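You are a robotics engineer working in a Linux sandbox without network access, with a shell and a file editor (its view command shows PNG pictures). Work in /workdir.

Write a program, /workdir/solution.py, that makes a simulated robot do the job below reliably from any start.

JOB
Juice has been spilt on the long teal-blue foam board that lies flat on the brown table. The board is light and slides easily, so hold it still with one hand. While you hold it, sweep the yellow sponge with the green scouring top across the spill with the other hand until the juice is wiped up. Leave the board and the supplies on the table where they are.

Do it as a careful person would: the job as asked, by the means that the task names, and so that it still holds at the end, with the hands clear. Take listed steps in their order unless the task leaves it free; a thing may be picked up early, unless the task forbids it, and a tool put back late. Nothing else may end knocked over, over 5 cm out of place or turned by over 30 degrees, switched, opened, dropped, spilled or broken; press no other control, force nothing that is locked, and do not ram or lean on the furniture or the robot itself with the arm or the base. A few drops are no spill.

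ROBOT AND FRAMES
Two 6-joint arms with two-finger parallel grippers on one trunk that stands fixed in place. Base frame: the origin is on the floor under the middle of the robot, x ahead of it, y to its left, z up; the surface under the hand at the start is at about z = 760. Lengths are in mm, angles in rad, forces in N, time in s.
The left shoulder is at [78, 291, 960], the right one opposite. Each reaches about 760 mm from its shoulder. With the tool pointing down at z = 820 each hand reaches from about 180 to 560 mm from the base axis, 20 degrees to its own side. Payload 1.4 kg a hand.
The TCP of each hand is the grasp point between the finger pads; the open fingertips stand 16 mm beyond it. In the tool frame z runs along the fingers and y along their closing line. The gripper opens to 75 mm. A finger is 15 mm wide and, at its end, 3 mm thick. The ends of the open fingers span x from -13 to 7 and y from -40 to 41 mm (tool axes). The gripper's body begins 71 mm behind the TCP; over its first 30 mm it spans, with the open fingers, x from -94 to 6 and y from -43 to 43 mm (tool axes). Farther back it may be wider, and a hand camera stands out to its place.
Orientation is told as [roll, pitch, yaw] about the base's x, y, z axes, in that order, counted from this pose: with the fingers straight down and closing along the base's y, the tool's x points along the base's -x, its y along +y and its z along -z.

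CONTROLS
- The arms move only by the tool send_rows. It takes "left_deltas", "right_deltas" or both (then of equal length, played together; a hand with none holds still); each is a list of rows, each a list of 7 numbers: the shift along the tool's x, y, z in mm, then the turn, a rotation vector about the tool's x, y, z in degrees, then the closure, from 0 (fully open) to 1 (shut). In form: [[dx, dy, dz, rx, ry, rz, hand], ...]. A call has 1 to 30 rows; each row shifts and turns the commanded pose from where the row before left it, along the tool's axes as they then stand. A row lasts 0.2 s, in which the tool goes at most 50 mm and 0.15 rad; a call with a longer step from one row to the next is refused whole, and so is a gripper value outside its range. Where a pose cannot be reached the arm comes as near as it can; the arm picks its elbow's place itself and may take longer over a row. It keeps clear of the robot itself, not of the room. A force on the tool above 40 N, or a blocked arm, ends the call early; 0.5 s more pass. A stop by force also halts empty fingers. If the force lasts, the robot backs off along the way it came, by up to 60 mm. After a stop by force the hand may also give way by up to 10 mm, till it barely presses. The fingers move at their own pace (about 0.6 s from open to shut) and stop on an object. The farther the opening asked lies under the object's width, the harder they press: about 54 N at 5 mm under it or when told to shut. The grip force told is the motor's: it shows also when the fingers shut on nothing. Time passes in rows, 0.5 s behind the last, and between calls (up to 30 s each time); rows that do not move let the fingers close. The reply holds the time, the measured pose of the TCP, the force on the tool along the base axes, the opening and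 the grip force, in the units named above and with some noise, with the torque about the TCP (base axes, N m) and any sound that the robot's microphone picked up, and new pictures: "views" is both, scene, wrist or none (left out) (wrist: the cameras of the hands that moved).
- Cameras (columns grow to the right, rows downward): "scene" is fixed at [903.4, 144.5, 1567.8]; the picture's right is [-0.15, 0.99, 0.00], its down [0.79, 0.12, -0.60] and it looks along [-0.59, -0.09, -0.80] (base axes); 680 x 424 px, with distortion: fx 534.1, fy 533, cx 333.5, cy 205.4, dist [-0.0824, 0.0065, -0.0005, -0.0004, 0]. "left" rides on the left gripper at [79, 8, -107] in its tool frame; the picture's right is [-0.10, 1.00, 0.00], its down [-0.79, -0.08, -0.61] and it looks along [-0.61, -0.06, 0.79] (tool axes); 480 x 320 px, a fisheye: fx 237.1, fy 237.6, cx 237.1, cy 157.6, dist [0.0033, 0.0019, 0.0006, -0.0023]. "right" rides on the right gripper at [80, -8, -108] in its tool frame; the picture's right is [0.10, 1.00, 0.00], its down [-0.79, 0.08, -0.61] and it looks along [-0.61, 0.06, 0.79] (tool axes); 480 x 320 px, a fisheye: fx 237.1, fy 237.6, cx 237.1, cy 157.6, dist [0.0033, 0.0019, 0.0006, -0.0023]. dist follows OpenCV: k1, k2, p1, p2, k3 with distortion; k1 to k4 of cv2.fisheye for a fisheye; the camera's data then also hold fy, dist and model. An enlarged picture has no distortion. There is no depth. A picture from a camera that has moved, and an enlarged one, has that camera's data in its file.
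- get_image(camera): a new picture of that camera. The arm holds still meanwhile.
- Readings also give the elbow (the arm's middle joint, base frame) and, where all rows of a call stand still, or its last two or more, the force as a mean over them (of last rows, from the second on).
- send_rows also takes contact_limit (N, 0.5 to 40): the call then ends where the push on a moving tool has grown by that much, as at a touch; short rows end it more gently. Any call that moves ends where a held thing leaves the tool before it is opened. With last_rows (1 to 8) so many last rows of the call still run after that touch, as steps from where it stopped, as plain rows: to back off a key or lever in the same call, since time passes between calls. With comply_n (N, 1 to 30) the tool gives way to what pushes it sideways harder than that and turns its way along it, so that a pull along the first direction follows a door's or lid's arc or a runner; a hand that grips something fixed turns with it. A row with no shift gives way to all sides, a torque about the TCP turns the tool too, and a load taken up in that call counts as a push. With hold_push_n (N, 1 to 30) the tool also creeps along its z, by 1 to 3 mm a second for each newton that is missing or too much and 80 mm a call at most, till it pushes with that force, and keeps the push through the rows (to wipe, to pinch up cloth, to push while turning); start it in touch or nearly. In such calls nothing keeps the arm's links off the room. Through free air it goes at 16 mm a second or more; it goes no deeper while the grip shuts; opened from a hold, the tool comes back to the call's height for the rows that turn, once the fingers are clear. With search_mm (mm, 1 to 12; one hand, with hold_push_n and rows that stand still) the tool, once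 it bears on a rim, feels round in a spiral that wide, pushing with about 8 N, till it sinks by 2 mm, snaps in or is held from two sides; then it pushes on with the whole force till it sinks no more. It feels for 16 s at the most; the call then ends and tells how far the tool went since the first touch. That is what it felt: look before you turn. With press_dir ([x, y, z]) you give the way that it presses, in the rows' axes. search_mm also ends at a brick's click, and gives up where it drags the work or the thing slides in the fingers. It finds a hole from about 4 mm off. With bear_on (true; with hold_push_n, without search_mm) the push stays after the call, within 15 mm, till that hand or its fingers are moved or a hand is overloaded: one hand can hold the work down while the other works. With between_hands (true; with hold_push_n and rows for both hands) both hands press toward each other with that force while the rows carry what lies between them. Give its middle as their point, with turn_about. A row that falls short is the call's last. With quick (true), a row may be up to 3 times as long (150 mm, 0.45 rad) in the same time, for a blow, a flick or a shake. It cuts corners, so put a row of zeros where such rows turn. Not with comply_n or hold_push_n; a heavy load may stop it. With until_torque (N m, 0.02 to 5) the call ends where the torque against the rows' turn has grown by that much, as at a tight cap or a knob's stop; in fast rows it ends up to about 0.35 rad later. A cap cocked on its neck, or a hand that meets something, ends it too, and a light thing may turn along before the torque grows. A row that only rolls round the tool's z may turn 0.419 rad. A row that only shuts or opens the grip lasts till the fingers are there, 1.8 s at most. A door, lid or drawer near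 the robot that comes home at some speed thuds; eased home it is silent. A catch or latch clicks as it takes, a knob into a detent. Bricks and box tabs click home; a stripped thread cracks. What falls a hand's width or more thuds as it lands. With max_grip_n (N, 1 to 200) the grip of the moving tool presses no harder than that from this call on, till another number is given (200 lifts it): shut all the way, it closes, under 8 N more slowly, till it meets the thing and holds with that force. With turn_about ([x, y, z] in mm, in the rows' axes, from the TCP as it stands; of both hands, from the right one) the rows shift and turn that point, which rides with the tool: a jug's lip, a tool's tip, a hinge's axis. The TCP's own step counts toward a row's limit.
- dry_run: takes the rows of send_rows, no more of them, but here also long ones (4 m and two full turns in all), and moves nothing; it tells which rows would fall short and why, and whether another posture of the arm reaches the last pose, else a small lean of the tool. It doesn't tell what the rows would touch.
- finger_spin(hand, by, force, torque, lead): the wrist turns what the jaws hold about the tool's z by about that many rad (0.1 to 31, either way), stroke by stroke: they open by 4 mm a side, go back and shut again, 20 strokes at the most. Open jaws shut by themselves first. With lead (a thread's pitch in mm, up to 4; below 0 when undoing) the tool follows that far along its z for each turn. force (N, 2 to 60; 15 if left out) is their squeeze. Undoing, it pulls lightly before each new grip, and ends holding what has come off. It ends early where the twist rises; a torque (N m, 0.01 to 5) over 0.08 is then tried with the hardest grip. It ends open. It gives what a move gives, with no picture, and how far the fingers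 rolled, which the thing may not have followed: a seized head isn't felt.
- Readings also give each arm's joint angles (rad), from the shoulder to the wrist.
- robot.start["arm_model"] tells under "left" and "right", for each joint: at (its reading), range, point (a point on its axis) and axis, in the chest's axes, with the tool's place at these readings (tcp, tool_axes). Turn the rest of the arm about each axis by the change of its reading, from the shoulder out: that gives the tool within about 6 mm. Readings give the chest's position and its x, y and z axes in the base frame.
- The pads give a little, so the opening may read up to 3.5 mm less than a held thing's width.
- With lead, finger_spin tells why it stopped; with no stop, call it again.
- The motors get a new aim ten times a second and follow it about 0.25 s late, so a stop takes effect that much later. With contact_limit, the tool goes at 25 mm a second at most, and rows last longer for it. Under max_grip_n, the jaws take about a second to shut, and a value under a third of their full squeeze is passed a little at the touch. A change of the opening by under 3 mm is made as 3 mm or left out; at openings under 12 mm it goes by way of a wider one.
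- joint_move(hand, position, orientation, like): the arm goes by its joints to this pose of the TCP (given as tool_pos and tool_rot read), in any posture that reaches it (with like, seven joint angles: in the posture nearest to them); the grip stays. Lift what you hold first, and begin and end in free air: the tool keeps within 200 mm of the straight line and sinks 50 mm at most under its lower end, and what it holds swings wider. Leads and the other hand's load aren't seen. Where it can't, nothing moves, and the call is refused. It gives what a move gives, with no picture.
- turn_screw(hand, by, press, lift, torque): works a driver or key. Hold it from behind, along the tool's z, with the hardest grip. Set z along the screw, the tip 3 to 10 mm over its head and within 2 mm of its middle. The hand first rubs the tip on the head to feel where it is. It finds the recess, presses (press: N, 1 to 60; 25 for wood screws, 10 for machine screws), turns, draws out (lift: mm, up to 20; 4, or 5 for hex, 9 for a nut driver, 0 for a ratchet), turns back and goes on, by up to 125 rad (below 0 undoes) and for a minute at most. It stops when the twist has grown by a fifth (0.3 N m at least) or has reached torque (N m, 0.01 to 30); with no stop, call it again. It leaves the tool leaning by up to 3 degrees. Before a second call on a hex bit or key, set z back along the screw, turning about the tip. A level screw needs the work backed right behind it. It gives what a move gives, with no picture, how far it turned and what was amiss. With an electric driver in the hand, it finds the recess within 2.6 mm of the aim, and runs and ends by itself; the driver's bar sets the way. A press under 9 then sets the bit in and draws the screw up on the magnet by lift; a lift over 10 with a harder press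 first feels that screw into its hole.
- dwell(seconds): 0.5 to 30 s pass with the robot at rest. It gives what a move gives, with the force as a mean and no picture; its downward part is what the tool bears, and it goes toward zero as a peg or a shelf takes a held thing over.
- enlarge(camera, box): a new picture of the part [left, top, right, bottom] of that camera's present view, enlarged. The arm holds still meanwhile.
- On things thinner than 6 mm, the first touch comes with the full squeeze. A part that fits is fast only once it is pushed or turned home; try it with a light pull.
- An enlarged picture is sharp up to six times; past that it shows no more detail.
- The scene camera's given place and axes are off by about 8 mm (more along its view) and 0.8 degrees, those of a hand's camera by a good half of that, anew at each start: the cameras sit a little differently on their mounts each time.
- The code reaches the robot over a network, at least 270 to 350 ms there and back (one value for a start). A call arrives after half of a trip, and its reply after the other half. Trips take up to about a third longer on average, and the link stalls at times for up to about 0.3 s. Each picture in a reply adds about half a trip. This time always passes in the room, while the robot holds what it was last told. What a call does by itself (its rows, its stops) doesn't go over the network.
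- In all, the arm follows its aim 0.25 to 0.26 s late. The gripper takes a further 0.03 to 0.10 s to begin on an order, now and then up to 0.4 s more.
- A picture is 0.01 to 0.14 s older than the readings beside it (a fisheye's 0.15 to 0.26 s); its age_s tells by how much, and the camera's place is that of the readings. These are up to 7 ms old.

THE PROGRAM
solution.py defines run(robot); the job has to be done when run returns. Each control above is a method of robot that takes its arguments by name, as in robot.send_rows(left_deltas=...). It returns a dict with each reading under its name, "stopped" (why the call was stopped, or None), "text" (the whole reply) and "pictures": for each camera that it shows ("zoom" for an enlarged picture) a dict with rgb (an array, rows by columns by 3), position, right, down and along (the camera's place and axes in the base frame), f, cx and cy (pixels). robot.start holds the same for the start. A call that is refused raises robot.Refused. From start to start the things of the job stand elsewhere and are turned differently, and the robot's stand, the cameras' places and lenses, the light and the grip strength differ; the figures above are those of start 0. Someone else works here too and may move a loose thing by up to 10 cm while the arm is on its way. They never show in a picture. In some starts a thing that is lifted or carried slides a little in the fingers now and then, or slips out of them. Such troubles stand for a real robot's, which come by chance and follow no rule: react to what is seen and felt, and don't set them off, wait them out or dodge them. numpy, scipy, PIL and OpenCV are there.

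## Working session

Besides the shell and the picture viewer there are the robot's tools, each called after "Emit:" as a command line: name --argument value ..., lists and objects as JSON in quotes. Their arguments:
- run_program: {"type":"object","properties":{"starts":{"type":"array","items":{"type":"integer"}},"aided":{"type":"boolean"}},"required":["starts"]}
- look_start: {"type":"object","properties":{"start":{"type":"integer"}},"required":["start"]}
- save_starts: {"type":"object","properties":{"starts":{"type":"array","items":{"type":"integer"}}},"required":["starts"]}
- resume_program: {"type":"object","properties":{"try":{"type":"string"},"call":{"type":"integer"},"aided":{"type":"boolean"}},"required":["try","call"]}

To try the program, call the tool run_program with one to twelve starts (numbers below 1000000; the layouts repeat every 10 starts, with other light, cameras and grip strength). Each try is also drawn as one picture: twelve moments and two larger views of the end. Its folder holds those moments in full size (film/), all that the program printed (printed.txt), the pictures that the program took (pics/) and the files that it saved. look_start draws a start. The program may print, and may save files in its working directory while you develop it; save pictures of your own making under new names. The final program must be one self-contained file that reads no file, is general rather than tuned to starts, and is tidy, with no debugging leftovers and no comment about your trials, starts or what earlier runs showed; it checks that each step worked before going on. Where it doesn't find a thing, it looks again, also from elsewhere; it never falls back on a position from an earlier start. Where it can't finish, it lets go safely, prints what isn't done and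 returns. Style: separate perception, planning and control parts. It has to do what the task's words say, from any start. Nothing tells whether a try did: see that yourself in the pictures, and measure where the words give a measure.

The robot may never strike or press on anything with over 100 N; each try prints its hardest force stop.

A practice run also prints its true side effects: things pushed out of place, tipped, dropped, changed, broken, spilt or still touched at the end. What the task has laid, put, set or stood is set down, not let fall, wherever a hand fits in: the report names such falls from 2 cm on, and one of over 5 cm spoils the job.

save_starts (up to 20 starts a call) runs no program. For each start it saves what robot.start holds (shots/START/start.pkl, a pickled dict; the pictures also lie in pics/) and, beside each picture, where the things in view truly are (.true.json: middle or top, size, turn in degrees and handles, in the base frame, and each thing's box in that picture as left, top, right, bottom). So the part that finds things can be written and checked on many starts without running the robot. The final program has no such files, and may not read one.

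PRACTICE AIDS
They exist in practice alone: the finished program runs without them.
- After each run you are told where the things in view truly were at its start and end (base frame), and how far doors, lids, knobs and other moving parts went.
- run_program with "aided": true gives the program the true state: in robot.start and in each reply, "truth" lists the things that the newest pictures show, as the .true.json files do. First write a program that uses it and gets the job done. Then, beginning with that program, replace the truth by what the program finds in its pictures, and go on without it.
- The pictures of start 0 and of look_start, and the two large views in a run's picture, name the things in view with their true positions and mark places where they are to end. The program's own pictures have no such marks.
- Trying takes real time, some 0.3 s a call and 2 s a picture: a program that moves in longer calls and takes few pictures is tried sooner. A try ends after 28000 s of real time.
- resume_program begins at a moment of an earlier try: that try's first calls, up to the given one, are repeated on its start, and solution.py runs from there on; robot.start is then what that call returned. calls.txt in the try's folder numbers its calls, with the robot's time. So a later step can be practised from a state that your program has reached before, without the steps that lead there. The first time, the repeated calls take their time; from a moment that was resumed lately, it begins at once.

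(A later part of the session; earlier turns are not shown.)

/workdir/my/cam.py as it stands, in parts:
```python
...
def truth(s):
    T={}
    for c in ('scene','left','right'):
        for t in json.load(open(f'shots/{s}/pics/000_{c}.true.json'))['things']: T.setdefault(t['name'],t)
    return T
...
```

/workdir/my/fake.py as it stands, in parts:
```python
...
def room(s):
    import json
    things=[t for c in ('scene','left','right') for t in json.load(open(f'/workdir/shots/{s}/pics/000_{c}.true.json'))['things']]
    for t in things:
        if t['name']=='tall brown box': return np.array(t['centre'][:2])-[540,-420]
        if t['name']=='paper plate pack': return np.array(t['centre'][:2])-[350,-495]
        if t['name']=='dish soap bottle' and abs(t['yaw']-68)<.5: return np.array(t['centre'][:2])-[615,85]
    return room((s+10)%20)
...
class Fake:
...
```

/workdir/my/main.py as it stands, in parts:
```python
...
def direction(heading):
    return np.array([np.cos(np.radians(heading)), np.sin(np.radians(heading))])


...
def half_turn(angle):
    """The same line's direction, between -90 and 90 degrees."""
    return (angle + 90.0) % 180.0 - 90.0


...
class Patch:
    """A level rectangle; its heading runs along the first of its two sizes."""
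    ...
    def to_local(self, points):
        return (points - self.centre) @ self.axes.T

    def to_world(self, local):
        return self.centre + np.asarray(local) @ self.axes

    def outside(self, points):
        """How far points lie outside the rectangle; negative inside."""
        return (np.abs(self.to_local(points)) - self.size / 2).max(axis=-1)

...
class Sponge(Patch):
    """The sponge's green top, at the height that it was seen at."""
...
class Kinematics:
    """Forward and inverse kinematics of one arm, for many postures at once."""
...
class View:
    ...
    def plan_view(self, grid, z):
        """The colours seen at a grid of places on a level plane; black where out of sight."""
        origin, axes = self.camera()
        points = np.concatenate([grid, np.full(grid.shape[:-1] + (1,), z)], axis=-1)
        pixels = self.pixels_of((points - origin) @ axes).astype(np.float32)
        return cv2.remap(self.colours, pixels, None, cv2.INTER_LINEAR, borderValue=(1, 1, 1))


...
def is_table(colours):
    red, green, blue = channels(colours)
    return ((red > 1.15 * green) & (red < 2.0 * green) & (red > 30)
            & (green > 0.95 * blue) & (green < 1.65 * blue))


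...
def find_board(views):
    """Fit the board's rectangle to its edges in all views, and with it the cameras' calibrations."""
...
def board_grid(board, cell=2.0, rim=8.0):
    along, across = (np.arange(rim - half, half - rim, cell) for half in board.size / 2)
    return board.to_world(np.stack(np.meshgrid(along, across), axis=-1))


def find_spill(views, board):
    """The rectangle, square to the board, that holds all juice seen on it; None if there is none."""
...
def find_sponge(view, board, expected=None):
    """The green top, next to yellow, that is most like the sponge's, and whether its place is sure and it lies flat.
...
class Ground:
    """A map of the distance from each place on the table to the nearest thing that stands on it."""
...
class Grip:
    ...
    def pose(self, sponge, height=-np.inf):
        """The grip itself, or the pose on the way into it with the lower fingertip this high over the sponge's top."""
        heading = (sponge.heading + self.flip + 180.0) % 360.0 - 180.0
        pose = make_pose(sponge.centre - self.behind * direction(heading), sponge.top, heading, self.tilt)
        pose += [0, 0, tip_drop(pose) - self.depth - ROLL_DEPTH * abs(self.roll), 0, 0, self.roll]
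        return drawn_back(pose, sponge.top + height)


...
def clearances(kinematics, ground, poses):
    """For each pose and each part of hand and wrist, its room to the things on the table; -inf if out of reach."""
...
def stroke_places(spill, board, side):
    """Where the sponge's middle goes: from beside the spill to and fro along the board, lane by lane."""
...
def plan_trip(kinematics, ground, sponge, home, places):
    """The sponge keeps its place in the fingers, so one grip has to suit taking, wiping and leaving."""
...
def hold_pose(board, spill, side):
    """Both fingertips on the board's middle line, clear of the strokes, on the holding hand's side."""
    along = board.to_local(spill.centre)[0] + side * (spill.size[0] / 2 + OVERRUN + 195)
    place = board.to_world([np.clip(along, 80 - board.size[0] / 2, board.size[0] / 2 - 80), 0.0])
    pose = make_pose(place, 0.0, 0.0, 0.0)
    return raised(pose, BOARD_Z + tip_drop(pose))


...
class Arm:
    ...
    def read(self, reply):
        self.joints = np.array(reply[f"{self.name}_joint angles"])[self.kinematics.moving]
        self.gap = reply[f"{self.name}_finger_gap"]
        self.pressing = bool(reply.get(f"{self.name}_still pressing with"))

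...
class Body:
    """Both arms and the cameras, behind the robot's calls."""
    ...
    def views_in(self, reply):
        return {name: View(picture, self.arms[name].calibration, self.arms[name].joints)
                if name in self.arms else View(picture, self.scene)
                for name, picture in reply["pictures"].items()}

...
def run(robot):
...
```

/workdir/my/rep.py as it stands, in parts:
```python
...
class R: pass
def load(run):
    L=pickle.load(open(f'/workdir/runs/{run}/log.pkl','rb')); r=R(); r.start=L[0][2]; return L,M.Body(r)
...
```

```bash
cd /workdir; export OMP_NUM_THREADS=1; cat > my/fd2.py <<'EOF'
"""Moved-sponge cases on the stand-in: map room of the chosen plan against the true room."""
import sys,main as M,fake,numpy as np,io,contextlib
np.set_printoptions(precision=0,suppress=True,linewidth=200)
def free(r,P,m=10):
    C=P.to_world(np.array([[a,b] for a in (-1,0,1) for b in (-1,0,1)])*P.size/2)
    return min(pt.outside(C).min() for pt,_,_ in r.obst)>m and (r.board.outside(C).min()>5)
class TG:
    def __init__(s,obst): s.obst=obst
    def room_at(s,P):
        return np.min([np.linalg.norm(np.maximum(np.abs(pt.to_local(P[...,:2]))-pt.size/2,0),axis=-1)+np.minimum(pt.outside(P[...,:2]),0) for pt,_,_ in s.obst],axis=0)
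pt0=M.plan_trip
for k in map(int,sys.argv[1:]):
    rng=np.random.default_rng(k); st=k%20; r=fake.Fake(st,k)
    while True:
        sh=M.direction(rng.uniform(0,360))*rng.uniform(40,100); tu=rng.uniform(-25,25)
        if free(r,M.Patch(r.sponge.centre+sh,r.sponge.heading+tu,r.sponge.size)): break
    r.move=(rng.choice([110,200,300]),sh,tu); info=[]
    def pt(kin,ground,sponge,home,places):
        p=pt0(kin,ground,sponge,home,places); C=r.sponge.to_world(np.array([[a,b] for a in (-1,0,1) for b in (-1,0,1)])*r.sponge.size/2)
        d=f'sponge {sponge.centre} {sponge.heading:.0f} gap {TG(r.obst).room_at(C).min():.0f}'
        if p is not None:
            P=np.array([p.take.pose(sponge),p.take.pose(sponge,M.HOVER)])
            d+=f' flip {p.take.flip:.0f} tilt {p.take.tilt} roll {p.take.roll} map {M.clearances(kin,ground,P).min():.0f} true {M.clearances(kin,TG(r.obst),P).min():.0f}'
        info.append(d); return p
    M.plan_trip=pt
    o=io.StringIO()
    with contextlib.redirect_stdout(o): M.run(r)
    print(k,'L',st%10,info[-1] if info else '','|',o.getvalue().strip().split('\n')[-1][:45],'|',r.minclear,flush=True)
EOF
timeout 570 python3 my/fd2.py 12 15 26 $(seq 100 137)
```

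```text
12 L 2 sponge [563. -38.] -57 gap 87 | Not done: the sponge lies where it cannot be  | (77, 'obst9 ball10 left call2')
15 L 5 sponge [ 547. -232.] 75 gap 88 flip 0 tilt 18 roll -9 map -15 true -11 | The juice is wiped up and the sponge is back  | (-16, 'obst4 ball5 right call11')
26 L 6 sponge [ 443. -205.] -89 gap 27 flip 180 tilt 30 roll -9 map -72 true -64 | The juice is wiped up and the sponge is back  | (-45, 'obst4 ball15 right call10')
100 L 0 sponge [ 649. -142.] -1 gap 14 flip 0 tilt 38 roll 0 map 23 true 33 | The juice is wiped up and the sponge is back  | (13, 'obst7 sponge call21')
101 L 1 sponge [ 534. -173.] -7 gap 81 flip 0 tilt 30 roll 0 map 70 true 48 | The juice is wiped up and the sponge is back  | (42, 'obst4 ball4 right call6')
102 L 2 sponge [590. -66.] -26 gap 56 flip 0 tilt 34 roll 0 map 51 true 64 | The juice is wiped up and the sponge is back  | (52, 'obst0 ball10 right call23')
103 L 3 sponge [ 574. -193.] -76 gap 58 flip 0 tilt 30 roll 5 map 53 true 61 | The juice is wiped up and the sponge is back  | (41, 'obst4 ball4 right call6')
104 L 4 sponge [ 618. -100.] 17 gap 35 flip 0 tilt 34 roll 0 map 26 true 40 | The juice is wiped up and the sponge is back  | (35, 'obst7 sponge call22')
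105 L 5 sponge [ 517. -222.] 63 gap 99 flip 0 tilt 18 roll -5 map 15 true 16 | The juice is wiped up and the sponge is back  | (15, 'obst4 ball5 right call11')
106 L 6 sponge [ 535. -214.] -85 gap 18 flip 0 tilt 30 roll 5 map 24 true -14 | The juice is wiped up and the sponge is back  | (-6, 'obst8 ball10 right call20')
107 L 7 sponge [ 461. -276.] 53 gap 16 flip 0 tilt 24 roll -9 map -9 true -11 | The juice is wiped up and the sponge is back  | (-16, 'obst4 ball2 right call13')
108 L 8 sponge [ 633. -151.] 32 gap 31 flip 0 tilt 34 roll 0 map 21 true 11 | The juice is wiped up and the sponge is back  | (28, 'obst7 ball4 right call15')
109 L 9 sponge [ 632. -119.] 16 gap 60 flip 0 tilt 30 roll 0 map 30 true 34 | The juice is wiped up and the sponge is back  | (44, 'obst0 ball10 right call10')
110 L 0 sponge [553. -76.] 28 gap 21 flip 0 tilt 42 roll 0 map 27 true 38 | The juice is wiped up and the sponge is back  | (19, 'obst0 sponge call17')
111 L 1 sponge [ 541. -210.] -17 gap 28 flip 0 tilt 30 roll 0 map 34 true 22 | The juice is wiped up and the sponge is back  | (24, 'obst8 ball4 right call22')
112 L 2 sponge [628. -68.] -27 gap 29 flip 0 tilt 42 roll 0 map 43 true 40 | The juice is wiped up and the sponge is back  | (27, 'obst7 sponge call17')
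113 L 3 sponge [ 573. -213.] -73 gap 46 flip 0 tilt 30 roll 5 map 57 true 48 | The juice is wiped up and the sponge is back  | (37, 'obst8 sponge call16')
114 L 4 sponge [619. -81.] 5 gap 40 flip 0 tilt 30 roll 0 map 31 true 42 | The juice is wiped up and the sponge is back  | (40, 'obst7 sponge call15')
115 L 5 sponge [ 556. -222.] 87 gap 84 flip 180 tilt 24 roll 5 map 34 true 39 | The juice is wiped up and the sponge is back  | (38, 'obst0 ball11 right call24')
116 L 6 sponge [ 529. -109.] -46 gap 67 flip 0 tilt 30 roll 0 map 37 true 54 | The juice is wiped up and the sponge is back  | (51, 'obst8 sponge call19')
117 L 7 sponge [ 540. -261.] 59 gap 24 flip 0 tilt 24 roll -9 map -23 true -26 | Not done: the juice is not seen to be wiped u | (-9, 'obst4 ball15 right call12')
118 L 8 sponge [591. -31.] 26 gap 13 flip 0 tilt 42 roll 0 map 16 true 27 | The juice is wiped up and the sponge is back  | (13, 'obst0 sponge call21')
119 L 9 sponge [617. -96.] 5 gap 40 flip 0 tilt 38 roll 5 map 21 true 33 | The juice is wiped up and the sponge is back  | (33, 'obst0 ball10 right call17')
120 L 0 sponge [ 639. -111.] -3 gap 26 flip 0 tilt 30 roll 5 map 18 true 27 | The juice is wiped up and the sponge is back  | (26, 'obst0 ball9 right call23')
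121 L 1 sponge [ 456. -233.] -31 gap 46 flip 0 tilt 38 roll 0 map 21 true 26 | The juice is wiped up and the sponge is back  | (23, 'obst4 ball4 right call22')
122 L 2 sponge [ 584. -193.] -48 gap 29 flip 0 tilt 34 roll 0 map 37 true 31 | The juice is wiped up and the sponge is back  | (33, 'obst4 ball4 right call10')
123 L 3 sponge [ 551. -190.] -41 gap 87 flip 0 tilt 30 roll 0 map 71 true 71 | The juice is wiped up and the sponge is back  | (39, 'obst4 ball4 right call6')
124 L 4 sponge [ 630. -104.] 30 gap 27 flip 0 tilt 38 roll 0 map 25 true 24 | The juice is wiped up and the sponge is back  | (26, 'obst7 sponge call22')
125 L 5 sponge [ 619. -207.] 78 gap 52 flip 0 tilt 18 roll -9 map 17 true 22 | The juice is wiped up and the sponge is back  | (19, 'obst4 ball5 right call18')
126 L 6 sponge [ 564. -214.] -87 gap 16 flip 180 tilt 30 roll -5 map -63 true -65 | Not done: the juice is not seen to be wiped u | (-45, 'obst4 ball15 right call6')
127 L 7 sponge [ 550. -199.] 43 gap 79 flip 0 tilt 24 roll -5 map 17 true 17 | The juice is wiped up and the sponge is back  | (16, 'obst4 ball5 right call16')
128 L 8 sponge [ 539. -161.] 47 gap 118 flip 0 tilt 30 roll 0 map 42 true 34 | The juice is wiped up and the sponge is back  | (41, 'obst4 ball5 right call12')
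129 L 9 sponge [ 655. -167.] -5 gap 59 flip 0 tilt 30 roll 0 map 55 true 58 | The juice is wiped up and the sponge is back  | (40, 'obst0 ball10 right call8')
130 L 0 sponge [561. -61.] -1 gap 13 flip 0 tilt 42 roll 9 map 5 true 18 | The juice is wiped up and the sponge is back  | (13, 'obst0 sponge call21')
131 L 1 sponge [ 530. -220.] 8 gap 40 flip 0 tilt 30 roll 0 map 21 true 10 | The juice is wiped up and the sponge is back  | (4, 'obst8 ball4 right call21')
132 L 2 sponge [616. -70.] -29 gap 41 flip 0 tilt 42 roll 0 map 42 true 50 | The juice is wiped up and the sponge is back  | (40, 'obst7 sponge call21')
133 L 3 sponge [ 590. -234.] -62 gap 17 flip 0 tilt 34 roll 0 map 21 true 39 | The juice is wiped up and the sponge is back  | (19, 'obst8 sponge call18')
134 L 4 sponge [639. -81.] 23 gap 17 flip 0 tilt 42 roll 0 map 21 true 29 | The juice is wiped up and the sponge is back  | (14, 'obst7 sponge call21')
135 L 5 sponge [ 637. -154.] 68 gap 37 flip 0 tilt 38 roll -9 map 17 true 17 | The juice is wiped up and the sponge is back  | (10, 'obst4 ball5 right call22')
136 L 6 sponge [ 524. -175.] -88 gap 35 flip 180 tilt 30 roll 0 map -47 true -75 | The juice is wiped up and the sponge is back  | (-20, 'obst4 ball5 right call10')
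137 L 7 sponge [ 540. -261.] 50 gap 14 flip 0 tilt 24 roll -9 map -27 true -15 | Not done: the juice is not seen to be wiped u | (-15, 'obst4 ball2 right call12')
```

```bash
cd /workdir/my; export OMP_NUM_THREADS=1; cat rep.py; cat > c29.py <<'EOF'
from rep import *
import glob,sys
out=[]
for run in sorted(sum((glob.glob(f'/workdir/runs/{x}*') for x in sys.argv[1:]),[])):
    s=int(run.split('start')[-1]); L,_=load(run.split('/')[-1]); r=R(); r.start=L[0][2]; b=M.Body(r); k=b.arms['right'].kinematics
    st=list(b.views_in(L[0][2]).values()); M.find_board(st)
    for a in b.arms.values(): a.read(L[1][2])
    V=b.views_in(L[1][2]); B=M.find_board(list(V.values())); spill=M.find_spill([V['right']],B)
    if spill is None: continue
    pl=M.stroke_places(spill,B,-1); hold=M.hold_pose(B,spill,1); earlier=st+[V['right']]; o=[]
    for i,(tag,kw,rep,_) in enumerate(L):
        if tag.endswith('look_for_sponge') and rep['pictures']:
            for a in b.arms.values(): a.read(rep)
            v=b.views_in(rep)['right']; G=M.Ground(v,earlier,B,hold); earlier.append(v); sp,w=M.find_sponge(v,B)
            if not w: continue
            plan=M.plan_trip(k,G,sp,None,pl)
            if plan is None: o.append(None); continue
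            g=plan.take; o.append(int(M.clearances(k,G,np.array([g.pose(sp),g.pose(sp,M.HOVER)])).min()))
            if len(o)>=3: break
    out.append((s%10,run[14:],o))
for x in sorted(out): print(*x)
EOF
time python3 c29.py 008 009 011 012
```

```text
import pickle,numpy as np,cv2,sys
import main as M
np.set_printoptions(precision=1,suppress=True,linewidth=200)
class R: pass
def load(run):
    L=pickle.load(open(f'/workdir/runs/{run}/log.pkl','rb')); r=R(); r.start=L[0][2]; return L,M.Body(r)
def view(L,body,i,cam='right',cal=None):
    tag,kw,r,st=L[i]; j=i
    while 'right_joint angles' not in L[j][2]: j-=1
    for n,a in body.arms.items():
        a.read(L[j][2])
        if st is not None: a.calibration.values=(st if cal is None else L[cal][3])[n][1].copy()
    return body.views_in(r)[cam]
def true(L,i,name):
    while True:
        for t in L[i][2].get('truth') or []:
            if t['name']==name:
                if name=='sponge':
                    C=np.array(t['corners'])[:,:2]; e=max([C[1]-C[0],C[2]-C[1]],key=np.linalg.norm)
                    return M.Patch(np.array(t['centre'][:2]),M.half_turn(M.heading_of(e)),M.SPONGE_SIZE)
                return M.Patch(np.array(t['centre'][:2]),t['yaw'],np.array(t['size'][:2]))
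        i-=1
def proj(v,P):
    o,a=v.camera(); return v.pixels_of((np.asarray(P,float)-o)@a)
0 008_start0 [3]
0 008_start10 [14, 0, 0]
0 009_start10 [8]
0 009_start20 [8]
0 011_start30 [18]
0 012_start100 [13]
1 008_start11 [18]
1 009_start21 [17]
1 011_start11 [20, 76]
1 012_start101 [19]
2 008_start12 [52]
2 009_start22 [57]
2 011_start12 [53]
2 012_start102 [46]
3 008_start13 [22]
3 009_start23 [26]
3 011_start13 [22, 93]
3 012_start103 [25]
4 008_start14 [13]
4 009_start24 [5, 101, 97]
4 009_start34 [1, 97, 97]
4 011_start24 [5, 38, 93]
4 011_start34 [1]
4 011_start44 [5]
4 012_start104 [15]
4 012_start114 [5]
5 008_start15 [28]
5 009_start25 [38]
5 011_start5 [38, 21]
5 012_start105 [28]
6 008_start16 [27]
6 009_start26 [27]
6 011_start6 [27, 65]
6 012_start106 [24]
6 012_start116 [25]
7 008_start17 [19]
7 008_start7 [23]
7 009_start27 [19]
7 011_start7 [23, 57]
7 012_start107 [12]
8 008_start18 [31]
8 009_start28 [29]
8 011_start8 [23, 80]
8 012_start108 [76]
9 008_start19 [12]
9 009_start29 [8]
9 011_start39 [8]
9 012_start109 [11]
real	1m12.508s
user	1m12.122s
sys	0m1.023s
```

Emit:
save_starts --starts '[200,201,202,203,204,205,206,207,208,209,210,211,212,213,214,215,216,217,218,219]'

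```text
shots/200: start.pkl, pics/000_scene.true.json, pics/000_right.true.json, pics/000_left.true.json
shots/201: start.pkl, pics/000_scene.true.json, pics/000_right.true.json, pics/000_left.true.json
shots/202: start.pkl, pics/000_scene.true.json, pics/000_right.true.json, pics/000_left.true.json
shots/203: start.pkl, pics/000_scene.true.json, pics/000_right.true.json, pics/000_left.true.json
shots/204: start.pkl, pics/000_scene.true.json, pics/000_right.true.json, pics/000_left.true.json
shots/205: start.pkl, pics/000_scene.true.json, pics/000_right.true.json, pics/000_left.true.json
shots/206: start.pkl, pics/000_scene.true.json, pics/000_right.true.json, pics/000_left.true.json
shots/207: start.pkl, pics/000_scene.true.json, pics/000_right.true.json, pics/000_left.true.json
shots/208: start.pkl, pics/000_scene.true.json, pics/000_right.true.json, pics/000_left.true.json
shots/209: start.pkl, pics/000_scene.true.json, pics/000_right.true.json, pics/000_left.true.json
shots/210: start.pkl, pics/000_scene.true.json, pics/000_right.true.json, pics/000_left.true.json
shots/211: start.pkl, pics/000_scene.true.json, pics/000_right.true.json, pics/000_left.true.json
shots/212: start.pkl, pics/000_scene.true.json, pics/000_right.true.json, pics/000_left.true.json
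shots/213: start.pkl, pics/000_scene.true.json, pics/000_right.true.json, pics/000_left.true.json
shots/214: start.pkl, pics/000_scene.true.json, pics/000_right.true.json, pics/000_left.true.json
shots/215: start.pkl, pics/000_scene.true.json, pics/000_right.true.json, pics/000_left.true.json
shots/216: start.pkl, pics/000_scene.true.json, pics/000_right.true.json, pics/000_left.true.json
shots/217: start.pkl, pics/000_scene.true.json, pics/000_right.true.json, pics/000_left.true.json
shots/218: start.pkl, pics/000_scene.true.json, pics/000_right.true.json, pics/000_left.true.json
shots/219: start.pkl, pics/000_scene.true.json, pics/000_right.true.json, pics/000_left.true.json
```

Emit:
save_starts --starts '[220,221,222,223,224,225,226,227,228,229,230,231,232,233,234,235,236,237,238,239]'

```text
shots/220: start.pkl, pics/000_scene.true.json, pics/000_right.true.json, pics/000_left.true.json
shots/221: start.pkl, pics/000_scene.true.json, pics/000_right.true.json, pics/000_left.true.json
shots/222: start.pkl, pics/000_scene.true.json, pics/000_right.true.json, pics/000_left.true.json
shots/223: start.pkl, pics/000_scene.true.json, pics/000_right.true.json, pics/000_left.true.json
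shots/224: start.pkl, pics/000_scene.true.json, pics/000_right.true.json, pics/000_left.true.json
shots/225: start.pkl, pics/000_scene.true.json, pics/000_right.true.json, pics/000_left.true.json
shots/226: start.pkl, pics/000_scene.true.json, pics/000_right.true.json, pics/000_left.true.json
shots/227: start.pkl, pics/000_scene.true.json, pics/000_right.true.json, pics/000_left.true.json
shots/228: start.pkl, pics/000_scene.true.json, pics/000_right.true.json, pics/000_left.true.json
shots/229: start.pkl, pics/000_scene.true.json, pics/000_right.true.json, pics/000_left.true.json
shots/230: start.pkl, pics/000_scene.true.json, pics/000_right.true.json, pics/000_left.true.json
shots/231: start.pkl, pics/000_scene.true.json, pics/000_right.true.json, pics/000_left.true.json
shots/232: start.pkl, pics/000_scene.true.json, pics/000_right.true.json, pics/000_left.true.json
shots/233: start.pkl, pics/000_scene.true.json, pics/000_right.true.json, pics/000_left.true.json
shots/234: start.pkl, pics/000_scene.true.json, pics/000_right.true.json, pics/000_left.true.json
shots/235: start.pkl, pics/000_scene.true.json, pics/000_right.true.json, pics/000_left.true.json
shots/236: start.pkl, pics/000_scene.true.json, pics/000_right.true.json, pics/000_left.true.json
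shots/237: start.pkl, pics/000_scene.true.json, pics/000_right.true.json, pics/000_left.true.json
shots/238: start.pkl, pics/000_scene.true.json, pics/000_right.true.json, pics/000_left.true.json
shots/239: start.pkl, pics/000_scene.true.json, pics/000_right.true.json, pics/000_left.true.json
```

Emit:
save_starts --starts '[240,241,242,243,244,245,246,247,248,249,250,251,252,253,254,255,256,257,258,259]'

```text
shots/240: start.pkl, pics/000_scene.true.json, pics/000_right.true.json, pics/000_left.true.json
shots/241: start.pkl, pics/000_scene.true.json, pics/000_right.true.json, pics/000_left.true.json
shots/242: start.pkl, pics/000_scene.true.json, pics/000_right.true.json, pics/000_left.true.json
shots/243: start.pkl, pics/000_scene.true.json, pics/000_right.true.json, pics/000_left.true.json
shots/244: start.pkl, pics/000_scene.true.json, pics/000_right.true.json, pics/000_left.true.json
shots/245: start.pkl, pics/000_scene.true.json, pics/000_right.true.json, pics/000_left.true.json
shots/246: start.pkl, pics/000_scene.true.json, pics/000_right.true.json, pics/000_left.true.json
shots/247: start.pkl, pics/000_scene.true.json, pics/000_right.true.json, pics/000_left.true.json
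shots/248: start.pkl, pics/000_scene.true.json, pics/000_right.true.json, pics/000_left.true.json
shots/249: start.pkl, pics/000_scene.true.json, pics/000_right.true.json, pics/000_left.true.json
shots/250: start.pkl, pics/000_scene.true.json, pics/000_right.true.json, pics/000_left.true.json
shots/251: start.pkl, pics/000_scene.true.json, pics/000_right.true.json, pics/000_left.true.json
shots/252: start.pkl, pics/000_scene.true.json, pics/000_right.true.json, pics/000_left.true.json
shots/253: start.pkl, pics/000_scene.true.json, pics/000_right.true.json, pics/000_left.true.json
shots/254: start.pkl, pics/000_scene.true.json, pics/000_right.true.json, pics/000_left.true.json
shots/255: start.pkl, pics/000_scene.true.json, pics/000_right.true.json, pics/000_left.true.json
shots/256: start.pkl, pics/000_scene.true.json, pics/000_right.true.json, pics/000_left.true.json
shots/257: start.pkl, pics/000_scene.true.json, pics/000_right.true.json, pics/000_left.true.json
shots/258: start.pkl, pics/000_scene.true.json, pics/000_right.true.json, pics/000_left.true.json
shots/259: start.pkl, pics/000_scene.true.json, pics/000_right.true.json, pics/000_left.true.json
```

```bash
cd /workdir; ls shots | wc -l; cat my/cam.py | head -40
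```

```text
80
import numpy as np, cv2, pickle, json
from scipy.spatial.transform import Rotation as Rot
from scipy.optimize import least_squares
np.set_printoptions(precision=2, suppress=True, linewidth=170)
class Cam:
    def __init__(s, d):
        s.rgb=d['rgb']; s.p=np.array(d['position'],float)
        s.R=Rot.from_matrix(np.column_stack([d['right'],d['down'],d['along']])).as_matrix()
        s.K=np.array([[d['f'],0,d['cx']],[0,d.get('fy',d['f']),d['cy']],[0,0,1.]])
        s.dist=np.array(d.get('dist',[0]*5),float); s.fish=d.get('model')=='fisheye'
    def local(s,uv):
        uv=np.asarray(uv,float).reshape(-1,2)
        if s.fish:
            xy=(uv-s.K[:2,2])/np.diag(s.K)[:2]; td=np.linalg.norm(xy,axis=1)+1e-12; t=td.copy()
            for _ in range(8): t=td/(1+np.polyval([*s.dist[::-1],0],t*t))
            return np.column_stack([xy*(np.sin(t)/td)[:,None],np.cos(t)])
        xy=cv2.undistortPoints(uv[:,None],s.K,s.dist)[:,0]
        v=np.column_stack([xy,np.ones(len(xy))]); return v/np.linalg.norm(v,axis=1)[:,None]
    def onplane(s,uv,z):
        d=s.local(uv)@s.R.T
        return s.p+d*((z-s.p[2])/d[:,2])[:,None]
    def proj(s,P):
        q=(np.asarray(P,float).reshape(-1,3)-s.p)@s.R
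        if s.fish:
            r=np.hypot(q[:,0],q[:,1])+1e-12; t=np.arctan2(r,q[:,2]); td=t*(1+np.polyval([*s.dist[::-1],0],t*t))
            return q[:,:2]*(td/r)[:,None]*np.diag(s.K)[:2]+s.K[:2,2]
        return cv2.projectPoints(q,np.zeros(3),np.zeros(3),s.K,s.dist)[0][:,0]
def truth(s):
    T={}
    for c in ('scene','left','right'):
        for t in json.load(open(f'shots/{s}/pics/000_{c}.true.json'))['things']: T.setdefault(t['name'],t)
    return T
def board_mask(rgb):
    h=cv2.cvtColor(cv2.GaussianBlur(rgb,(0,0),0.7),cv2.COLOR_RGB2HSV)
    m=((h[...,0]>85)&(h[...,0]<108)&(h[...,1]>120)&(h[...,2]>90)).astype(np.uint8)
    n,l,st,c=cv2.connectedComponentsWithStats(m,connectivity=4)
    return (l==1+np.argmax(st[1:,4])).astype(np.uint8)
def edge_pts(rgb):
    m=board_mask(rgb)
    c=max(cv2.findContours(m,cv2.RETR_EXTERNAL,cv2.CHAIN_APPROX_NONE)[0],key=len)[:,0].astype(float)
```

```bash
cd /workdir; export OMP_NUM_THREADS=1; cat > my/c30.py <<'EOF'
"""Perception on saved start pictures: errors and colour margins."""
import main as M, pickle, numpy as np, os, sys
from cam import truth
np.set_printoptions(precision=2,suppress=True,linewidth=220)
class R: pass
rows=[]
for s in sorted(map(int,os.listdir('shots'))):
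    r=R(); r.start=pickle.load(open(f'shots/{s}/start.pkl','rb')); b=M.Body(r); V=b.views_in(r.start); T=truth(s)
    B=M.find_board(list(V.values())); tb=T['teal foam board']; ts=np.array(T['sponge']['centre'][:2])
    if B is None: print(s,'NO BOARD'); continue
    sp={c:M.find_sponge(v,B) for c,v in V.items()}; best=max(sp.values(),key=lambda i:(i[1],i[0] is not None))[0]
    spill=M.find_spill([V['left'],V['right']],B)
    # table colour beside the board's right end
    g=B.to_world(np.stack(np.meshgrid(np.arange(-345,-315,2.),np.arange(-60,60,2.)),-1)); o=[]
    for c in ('right','scene'):
        col=V[c].plan_view(g,760).reshape(-1,3); col=col[col.sum(1)>10]
        m=np.median(col,0) if len(col) else np.full(3,np.nan); o+=[m[0],m[0]/m[1],m[1]/m[2],M.is_table(col).mean() if len(col) else np.nan]
    g=M.board_grid(B,6.,20.); o2=[]
    for c in ('right','left'):
        col=V[c].plan_view(g,765).reshape(-1,3); col=col[col[:,2]>80]; m=np.median(col,0); o2+=[m[0]/m[2],m[1]/m[2],m[2]]
    row=[np.linalg.norm(B.centre-tb['centre'][:2]),abs(M.half_turn(B.heading-tb['yaw'])),np.nan if best is None else np.linalg.norm(best.centre-ts)]+([np.nan]*4 if spill is None else [*B.to_local(spill.centre),*spill.size])+o+o2
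    rows.append(row); print(s,''.join('W' if sp[c][1] else ('-' if sp[c][0] is None else 'p') for c in ('scene','right','left')),np.array(row[:7]).round(0),np.array(o),flush=True)
A=np.array(rows); print('min',np.nanmin(A,0)); print('max',np.nanmax(A,0)); print('mean',np.nanmean(A,0)); print('std',np.nanstd(A,0)); print('nan',np.isnan(A).sum(0))
EOF
time python3 my/c30.py
```

```text
0 WW- [  10.    0.    8. -100.  -50.   60.   64.] [64.56  1.38  1.18  1.   64.58  1.53  1.28  1.  ]
1 WpW [  6.   0.   8. -97. -50.  68.  54.] [87.44  1.31  1.18  0.84 62.2   1.46  1.22  0.74]
2 WWp [  7.   0.   4. -99. -51.  70.  52.] [149.06   1.09   1.1    0.34  54.62   1.53   1.26   1.  ]
3 WpW [  5.   1.   6. -99. -51.  72.  54.] [91.68  1.21  1.14  0.64 70.84  1.31  1.12  1.  ]
4 WW- [  5.   0.   4. -99. -51.  70.  54.] [94.17  1.26  1.1   0.76 57.02  1.61  1.32  1.  ]
5 WWW [  2.   0.   4. -99. -51.  70.  54.] [94.4   1.35  1.22  0.88 83.57  1.7   1.38  1.  ]
6 ppW [  6.   0.   7. -97. -51.  66.  58.] [84.22  1.42  1.26  1.   57.87  1.57  1.24  1.  ]
7 WpW [  3.   0.   2. -97. -52.  68.  56.] [140.36   1.19   1.14   0.62  66.08   1.56   1.35   1.  ]
8 WWp [  7.   0.   5. -98. -53.  68.  54.] [81.63  1.25  1.13  0.69 68.76  1.47  1.23  1.  ]
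9 WWp [  4.   0.   6. -97. -53.  70.  54.] [135.11   1.21   1.12   0.63  62.44   1.59   1.26   1.  ]
10 pWp [   3.    0.    9. -102.  -51.   64.   66.] [78.49  1.44  1.25  1.   51.83  1.56  1.27  1.  ]
11 WpW [  3.   0.   5. -99. -51.  70.  56.] [80.43  1.34  1.17  1.   52.8   1.26  1.11  0.64]
12 WWp [   6.    1.   12. -100.  -51.   70.   54.] [99.36  1.16  1.12  0.52 74.63  1.29  1.16  0.78]
13 W-p [  7.   1.   7. -99. -51.  70.  54.] [81.9   1.27  1.17  0.76 72.84  1.38  1.21  0.91]
14 WWp [   5.    0.    4. -100.  -51.   72.   54.] [79.43  1.33  1.17  0.96 69.36  1.66  1.37  1.  ]
15 WWp [  3.   0.   3. -99. -52.  70.  52.] [76.65  1.32  1.2   0.96 60.12  1.57  1.35  1.  ]
16 WpW [  8.   0.  10. -95. -51.  66.  62.] [88.05  1.31  1.17  0.82 84.28  1.44  1.2   1.  ]
17 WpW [  4.   1.   4. -97. -51.  72.  54.] [97.47  1.17  1.09  0.56 77.06  1.5   1.22  1.  ]
18 WWp [  3.   0.   1. -98. -52.  72.  56.] [87.45  1.35  1.19  0.99 54.37  1.63  1.33  1.  ]
19 WWp [  4.   0.   3. -98. -52.  68.  52.] [91.    1.27  1.15  0.79 69.89  1.52  1.25  1.  ]
200 WW- [   5.    1.    3. -101.  -50.   62.   64.] [74.69  1.35  1.19  0.98 72.94  1.62  1.32  1.  ]
201 WpW [  5.   1.   3. -98. -51.  72.  54.] [74.95  1.41  1.26  1.   56.41  1.6   1.2   1.  ]
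202 WWW [  2.   0.   3. -99. -52.  70.  54.] [115.14   1.11   1.11   0.43  60.92   1.64   1.3    1.  ]
203 WWW [  5.   0.   2. -99. -51.  70.  54.] [106.57   1.25   1.13   0.71  71.2    1.58   1.34   1.  ]
204 WW- [  4.   0.   3. -98. -51.  68.  54.] [69.67  1.38  1.19  0.97 88.81  1.36  1.21  1.  ]
205 WW- [  5.   0.   5. -98. -51.  68.  54.] [82.08  1.24  1.11  0.74 53.3   1.45  1.2   1.  ]
206 WpW [  5.   1.   9. -96. -51.  68.  60.] [110.43   1.27   1.18   0.76  42.37   1.16   1.18   0.54]
207 Wpp [  1.   1.   3. -97. -52.  70.  56.] [109.92   1.29   1.2    0.85  69.79   1.55   1.29   1.  ]
208 WWp [  1.   0.   3. -97. -53.  70.  54.] [104.59   1.32   1.19   0.81  59.55   1.45   1.24   0.81]
209 WW- [   5.    1.    3. -107.  -52.   50.   52.] [96.98  1.25  1.16  0.88 70.05  1.51  1.24  1.  ]
210 WWp [   3.    0.    1. -102.  -50.   60.   66.] [83.58  1.34  1.19  1.   56.06  1.6   1.37  1.  ]
211 WpW [  3.   0.   1. -99. -52.  70.  56.] [92.79  1.34  1.21  0.92 77.27  1.56  1.27  1.  ]
212 Wpp [  4.   0.   1. -99. -51.  70.  56.] [76.79  1.28  1.23  0.74 55.25  1.7   1.41  1.  ]
213 WpW [  6.   0.   2. -98. -52.  72.  56.] [77.89  1.26  1.19  0.73 70.68  1.41  1.21  1.  ]
214 pW- [  9.   0.  16. -99. -51.  70.  54.] [95.48  1.27  1.16  0.67 67.39  1.64  1.3   1.  ]
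215 WWW [  1.   0.   3. -98. -50.  72.  54.] [95.87  1.35  1.21  0.93 64.84  1.49  1.26  1.  ]
216 ppW [  8.   0.  10. -95. -51.  66.  62.] [88.44  1.37  1.22  1.   64.98  1.65  1.34  1.  ]
217 WpW [  4.   1.   8. -98. -51.  68.  54.] [97.5   1.23  1.13  0.67 67.94  1.36  1.19  0.84]
218 WWp [  3.   1.   4. -97. -53.  70.  54.] [93.79  1.23  1.16  0.76 53.54  1.43  1.19  1.  ]
219 Wp- [   6.    0.   14. -108.  -51.   48.   54.] [88.61  1.29  1.18  1.   63.37  1.45  1.3   0.55]
220 WW- [   7.    1.    5. -100.  -51.   60.   66.] [81.77  1.36  1.23  1.   74.02  1.54  1.27  1.  ]
221 WpW [  6.   0.   7. -98. -51.  68.  54.] [84.64  1.31  1.19  0.81 59.1   1.49  1.26  1.  ]
222 WWp [  4.   0.   2. -99. -52.  70.  54.] [101.29   1.13   1.1    0.46  75.35   1.51   1.27   1.  ]
223 ppW [   9.    1.    9. -100.  -51.   72.   56.] [127.15   1.13   1.12   0.45  65.78   1.49   1.25   1.  ]
224 WW- [ 11.   1.   5. -99. -51.  70.  54.] [84.53  1.43  1.2   0.87 47.67  1.58  1.28  1.  ]
225 WW- [  3.   0.   3. -98. -51.  68.  54.] [86.01  1.3   1.18  0.88 60.23  1.58  1.31  1.  ]
226 WpW [  6.   0.   9. -94. -52.  66.  60.] [103.1    1.26   1.17   0.73  44.97   1.56   1.26   1.  ]
227 WpW [  3.   1.   4. -99. -52.  70.  56.] [82.72  1.23  1.17  0.66 74.08  1.49  1.2   1.  ]
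228 WW- [  5.   1.  10. -98. -51.  72.  54.] [82.73  1.29  1.18  0.86 56.05  1.43  1.21  1.  ]
229 WWp [  2.   1.   4. -97. -53.  70.  54.] [105.21   1.19   1.12   0.56  63.78   1.57   1.31   1.  ]
230 WW- [   2.    0.    8. -100.  -49.   58.   64.] [71.89  1.41  1.23  1.   51.36  1.37  1.14  1.  ]
231 pWW [  2.   0.   4. -98. -50.  72.  54.] [98.79  1.25  1.07  0.84 66.72  1.53  1.29  1.  ]
232 WWW [ 12.   0.   9. -97. -52.  70.  54.] [122.67   1.11   1.11   0.39  57.12   1.59   1.36   1.  ]
233 WpW [  3.   0.   3. -99. -51.  70.  54.] [95.05  1.19  1.11  0.56 77.85  1.38  1.19  1.  ]
234 WW- [  9.   0.   5. -99. -51.  70.  54.] [74.01  1.41  1.22  0.98 47.54  1.54  1.31  1.  ]
235 WWp [  3.   0.   5. -98. -53.  68.  54.] [77.05  1.21  1.14  0.62 27.38  1.08  1.08  0.29]
236 WpW [  7.   0.  18. -94. -52.  68.  58.] [87.94  1.35  1.2   0.99 62.07  1.07  1.06  0.36]
237 WpW [  0.   0.   4. -97. -52.  70.  54.] [95.43  1.16  1.1   0.53 67.79  1.43  1.22  1.  ]
238 WWp [  0.   1.   2. -97. -53.  70.  54.] [74.66  1.33  1.17  0.97 56.59  1.56  1.34  1.  ]
239 WW- [   2.    0.    3. -100.  -53.   68.   54.] [110.01   1.17   1.1    0.39  73.67   1.58   1.33   1.  ]
240 WW- [   1.    0.    3. -101.  -51.   60.   66.] [69.33  1.4   1.24  1.   61.18  1.47  1.25  1.  ]
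241 WWW [  6.   0.  14. -98. -52.  72.  56.] [112.17   1.29   1.17   0.93  66.85   1.47   1.23   1.  ]
242 WWW [  1.   0.   6. -98. -51.  68.  52.] [154.55   1.02   1.07   0.16  79.84   1.5    1.28   1.  ]
243 Wpp [  4.   0.   6. -98. -52.  70.  56.] [66.87  1.39  1.18  0.92 72.    1.48  1.25  1.  ]
244 WW- [ 15.   1.  11. -99. -51.  70.  54.] [77.52  1.36  1.22  0.95 52.59  1.52  1.32  1.  ]
245 WWp [  4.   0.   4. -98. -51.  68.  54.] [79.32  1.35  1.16  0.91 76.09  1.56  1.31  1.  ]
246 WpW [  6.   1.   9. -96. -50.  66.  60.] [76.15  1.36  1.16  1.   61.48  1.37  1.08  0.44]
247 WWW [  2.   1.   2. -97. -51.  70.  52.] [118.25   1.19   1.17   0.58  63.86   1.62   1.37   1.  ]
248 WW- [  6.   1.   7. -95. -52.  64.  54.] [97.45  1.21  1.16  0.62 53.67  1.51  1.27  1.  ]
249 pW- [  9.   0.   7. -95. -52.  66.  54.] [76.45  1.27  1.16  0.76 44.71  1.19  1.22  0.42]
250 WW- [   7.    0.    4. -100.  -51.   60.   66.] [68.63  1.39  1.22  1.   49.83  1.49  1.23  1.  ]
251 WpW [  3.   1.  15. -99. -51.  70.  52.] [72.53  1.39  1.21  1.   70.89  1.5   1.27  1.  ]
252 WpW [  4.   0.   2. -99. -51.  70.  52.] [106.96   1.26   1.16   0.73  78.03   1.42   1.21   1.  ]
253 WpW [  5.   1.   6. -99. -50.  70.  54.] [93.    1.37  1.2   0.92 51.4   1.54  1.27  1.  ]
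254 WWp [   8.    0.    6. -101.  -51.   68.   54.] [74.54  1.26  1.11  0.6  58.37  1.65  1.4   1.  ]
255 WWp [  2.   0.   6. -99. -51.  70.  54.] [69.73  1.36  1.17  0.93 64.75  1.45  1.19  1.  ]
256 WpW [  6.   0.   7. -96. -51.  64.  60.] [102.29   1.33   1.18   1.    63.18   1.61   1.3    1.  ]
257 WpW [  5.   1.   3. -99. -52.  70.  56.] [102.68   1.23   1.16   0.68  67.4    1.49   1.22   1.  ]
258 WW- [  5.   0.   3. -98. -51.  68.  54.] [121.64   1.15   1.09   0.39  69.76   1.46   1.24   1.  ]
259 WW- [   1.    0.   10. -109.  -51.   46.   54.] [87.94  1.32  1.17  0.82 57.5   1.38  1.2   1.  ]
min [   0.42    0.      0.6  -108.86  -52.85   46.     52.     64.56    1.02    1.07    0.16   27.38    1.07    1.06    0.29    0.23    0.77  154.66    0.23    0.76  147.42]
max [ 14.76   1.21  18.22 -94.29 -49.43  72.    66.   154.55   1.44   1.26   1.    88.81   1.7    1.41   1.     0.29   0.87 255.38   0.37   0.92 227.06]
mean [  4.75   0.4    5.71 -98.58 -51.31  67.62  55.83  92.42   1.28   1.17   0.78  63.43   1.49   1.26   0.94   0.27   0.83 185.82   0.28   0.83 186.54]
std [ 2.78  0.28  3.66  2.47  0.76  5.04  3.77 18.52  0.09  0.04  0.2  10.54  0.12  0.07  0.16  0.01  0.02 18.23  0.02  0.02 16.07]
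nan [0 0 0 0 0 0 0 0 0 0 0 0 0 0 0 0 0 0 0 0 0]
real	0m42.183s
user	0m41.555s
sys	0m1.079s
```

```bash
cd /workdir; export OMP_NUM_THREADS=1; cat > my/c31.py <<'EOF'
"""Planner coverage over sponge places and headings, on the true geometry."""
import sys,main as M,fake,numpy as np,pickle
np.set_printoptions(precision=0,suppress=True,linewidth=200)
class TG:
    def __init__(s,obst,m=0): s.obst,s.m=obst,m
    def room_at(s,P):
        return np.min([np.linalg.norm(np.maximum(np.abs(pt.to_local(P[...,:2]))-pt.size/2,0),axis=-1)+np.minimum(pt.outside(P[...,:2]),0) for pt in s.obst],axis=0)-s.m
st=pickle.load(open('/workdir/shots/0/start.pkl','rb')); K=M.Kinematics(st['arm_model']['right'],np.array(st['chest position']))
OFFS=[(0,-50),(-50,0),(0,50),(0,0),(0,0),(0,-50),(-50,50),(0,0),(0,0),(50,-50)]
def case(k):
    rng=np.random.default_rng(k); off=np.array(OFFS[k%10],float)
    ob=[M.Patch(np.array(c)+off,y,np.array(z[:2],float)) for c,y,z,col in fake.OBST]; B=M.Patch(np.array([370.,150])+off,90.,M.BOARD_SIZE)
    while True:
        S=M.Sponge(np.array([rng.uniform(490,630),rng.uniform(-260,-20)])+off,rng.uniform(-90,90),M.SPONGE_SIZE)
        C=S.to_world(np.array([[a,b] for a in (-1,0,1) for b in (-1,0,1)])*S.size/2)
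        if TG(ob).room_at(C).min()>20 and B.outside(C).min()>10: break
    spill=M.Patch(B.to_world([-98,-51]),90.,np.array([70.,56])); return off,ob,B,S,M.stroke_places(spill,B,-1),C
if __name__=='__main__':
    res=[]
    for k in range(int(sys.argv[1]),int(sys.argv[2])):
        off,ob,B,S,pl,C=case(k); p=M.plan_trip(K,TG(ob+[M.Ground.TRUNK],4),S,None,pl)
        room=-999 if p is None else M.clearances(K,TG(ob),np.array([p.take.pose(S),p.take.pose(S,M.HOVER)])).min()
        res.append(room)
        if room<3: print(k,off,'room frame',S.centre-off,f'head {S.heading:.0f} gap {TG(ob).room_at(C).min():.0f} room {room:.0f}',p and p.take,flush=True)
    res=np.array(res); print(len(res),'none',(res==-999).sum(),'<-10',((res<-10)&(res>-999)).sum(),'<0',((res<0)&(res>=-10)).sum(),'<8',((res<8)&(res>=0)).sum())
EOF
time timeout 570 python3 my/c31.py 0 300
```

```text
10 [  0. -50.] room frame [ 624. -210.] head 59 gap 20 room -13 Grip(flip=0.0, tilt=18, roll=-9, behind=4.5, depth=21.5)
11 [-50.   0.] room frame [ 494. -224.] head 77 gap 54 room -14 Grip(flip=0.0, tilt=18, roll=-9, behind=4.5, depth=21.5)
12 [ 0. 50.] room frame [ 584. -232.] head 71 gap 32 room -74 Grip(flip=0.0, tilt=30, roll=-9, behind=19.5, depth=21.5)
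23 [0. 0.] room frame [ 587. -106.] head -67 gap 70 room -999 None
41 [-50.   0.] room frame [624. -76.] head -67 gap 36 room -999 None
42 [ 0. 50.] room frame [ 598. -155.] head 65 gap 59 room -14 Grip(flip=0.0, tilt=34, roll=0, behind=8.5, depth=21.5)
49 [ 50. -50.] room frame [ 577. -103.] head -88 gap 87 room -999 None
53 [0. 0.] room frame [ 621. -235.] head 30 gap 23 room -7 Grip(flip=0.0, tilt=24, roll=-9, behind=6.0, depth=21.5)
59 [ 50. -50.] room frame [572. -62.] head -69 gap 49 room -999 None
64 [0. 0.] room frame [ 622. -134.] head -78 gap 40 room -999 None
66 [-50.  50.] room frame [619. -94.] head -77 gap 44 room -7 Grip(flip=180.0, tilt=24, roll=-9, behind=18.0, depth=21.5)
76 [-50.  50.] room frame [569. -28.] head -50 gap 25 room -2 Grip(flip=0.0, tilt=24, roll=9, behind=18.0, depth=21.5)
81 [-50.   0.] room frame [ 551. -209.] head 74 gap 68 room -38 Grip(flip=0.0, tilt=18, roll=-9, behind=4.5, depth=21.5)
82 [ 0. 50.] room frame [630. -55.] head -51 gap 25 room -999 None
88 [0. 0.] room frame [ 586. -101.] head -68 gap 72 room -999 None
91 [-50.   0.] room frame [ 570. -214.] head 61 gap 59 room -31 Grip(flip=0.0, tilt=24, roll=-9, behind=6.0, depth=21.5)
98 [0. 0.] room frame [622. -56.] head -77 gap 40 room -999 None
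108 [0. 0.] room frame [ 610. -108.] head -69 gap 49 room -999 None
121 [-50.   0.] room frame [ 579. -189.] head 58 gap 65 room 1 Grip(flip=0.0, tilt=18, roll=-9, behind=4.5, depth=21.5)
129 [ 50. -50.] room frame [ 544. -204.] head 72 gap 78 room -33 Grip(flip=0.0, tilt=24, roll=-9, behind=6.0, depth=21.5)
135 [  0. -50.] room frame [ 567. -193.] head 72 gap 63 room -18 Grip(flip=0.0, tilt=18, roll=0, behind=4.5, depth=21.5)
145 [  0. -50.] room frame [ 574. -196.] head 67 gap 59 room -15 Grip(flip=0.0, tilt=18, roll=-9, behind=4.5, depth=21.5)
153 [0. 0.] room frame [ 621. -129.] head -70 gap 37 room -999 None
157 [0. 0.] room frame [ 517. -181.] head 72 gap 99 room -6 Grip(flip=0.0, tilt=24, roll=-9, behind=6.0, depth=21.5)
164 [0. 0.] room frame [ 513. -218.] head 84 gap 63 room -43 Grip(flip=0.0, tilt=24, roll=-9, behind=6.0, depth=21.5)
166 [-50.  50.] room frame [ 590. -219.] head 37 gap 47 room 0 Grip(flip=0.0, tilt=30, roll=-9, behind=7.5, depth=21.5)
168 [0. 0.] room frame [ 528. -251.] head 57 gap 27 room -8 Grip(flip=0.0, tilt=24, roll=-9, behind=6.0, depth=21.5)
170 [  0. -50.] room frame [ 625. -215.] head 85 gap 25 room -36 Grip(flip=0.0, tilt=18, roll=-9, behind=4.5, depth=21.5)
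179 [ 50. -50.] room frame [ 624. -156.] head -89 gap 46 room -999 None
191 [-50.   0.] room frame [626. -70.] head -72 gap 36 room -999 None
194 [0. 0.] room frame [611. -52.] head -43 gap 35 room -3 Grip(flip=0.0, tilt=38, roll=9, behind=21.5, depth=21.5)
198 [0. 0.] room frame [602. -63.] head -74 gap 40 room -999 None
199 [ 50. -50.] room frame [ 584. -114.] head -76 gap 78 room -999 None
205 [  0. -50.] room frame [ 617. -205.] head 58 gap 28 room -8 Grip(flip=0.0, tilt=18, roll=-9, behind=4.5, depth=21.5)
206 [-50.  50.] room frame [ 611. -167.] head 89 gap 59 room -13 Grip(flip=0.0, tilt=24, roll=0, behind=18.0, depth=21.5)
208 [0. 0.] room frame [624. -96.] head -53 gap 29 room -999 None
215 [  0. -50.] room frame [ 609. -134.] head -76 gap 52 room -999 None
219 [ 50. -50.] room frame [ 586. -190.] head 56 gap 60 room -13 Grip(flip=0.0, tilt=24, roll=-9, behind=6.0, depth=21.5)
221 [-50.   0.] room frame [ 554. -197.] head 72 gap 71 room -24 Grip(flip=0.0, tilt=18, roll=0, behind=4.5, depth=21.5)
222 [ 0. 50.] room frame [611. -45.] head -76 gap 24 room -999 None
229 [ 50. -50.] room frame [613. -40.] head -89 gap 26 room -999 None
236 [-50.  50.] room frame [ 606. -184.] head 76 gap 49 room -35 Grip(flip=0.0, tilt=24, roll=-9, behind=18.0, depth=21.5)
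250 [  0. -50.] room frame [ 522. -254.] head 59 gap 23 room -8 Grip(flip=0.0, tilt=18, roll=-9, behind=4.5, depth=21.5)
253 [0. 0.] room frame [ 588. -257.] head 39 gap 24 room -25 Grip(flip=0.0, tilt=24, roll=-9, behind=18.0, depth=21.5)
265 [  0. -50.] room frame [ 534. -239.] head 55 gap 40 room -6 Grip(flip=0.0, tilt=18, roll=-9, behind=16.5, depth=21.5)
269 [ 50. -50.] room frame [554. -34.] head -68 gap 29 room -999 None
275 [  0. -50.] room frame [619. -68.] head -84 gap 51 room -999 None
282 [ 0. 50.] room frame [ 577. -218.] head 40 gap 56 room -6 Grip(flip=0.0, tilt=30, roll=-9, behind=19.5, depth=21.5)
288 [0. 0.] room frame [ 593. -173.] head 75 gap 64 room -11 Grip(flip=0.0, tilt=24, roll=0, behind=6.0, depth=21.5)
299 [ 50. -50.] room frame [ 590. -168.] head -85 gap 75 room -999 None
300 none 21 <-10 17 <0 10 <8 7
real	4m12.240s
user	4m8.488s
sys	0m0.123s
```

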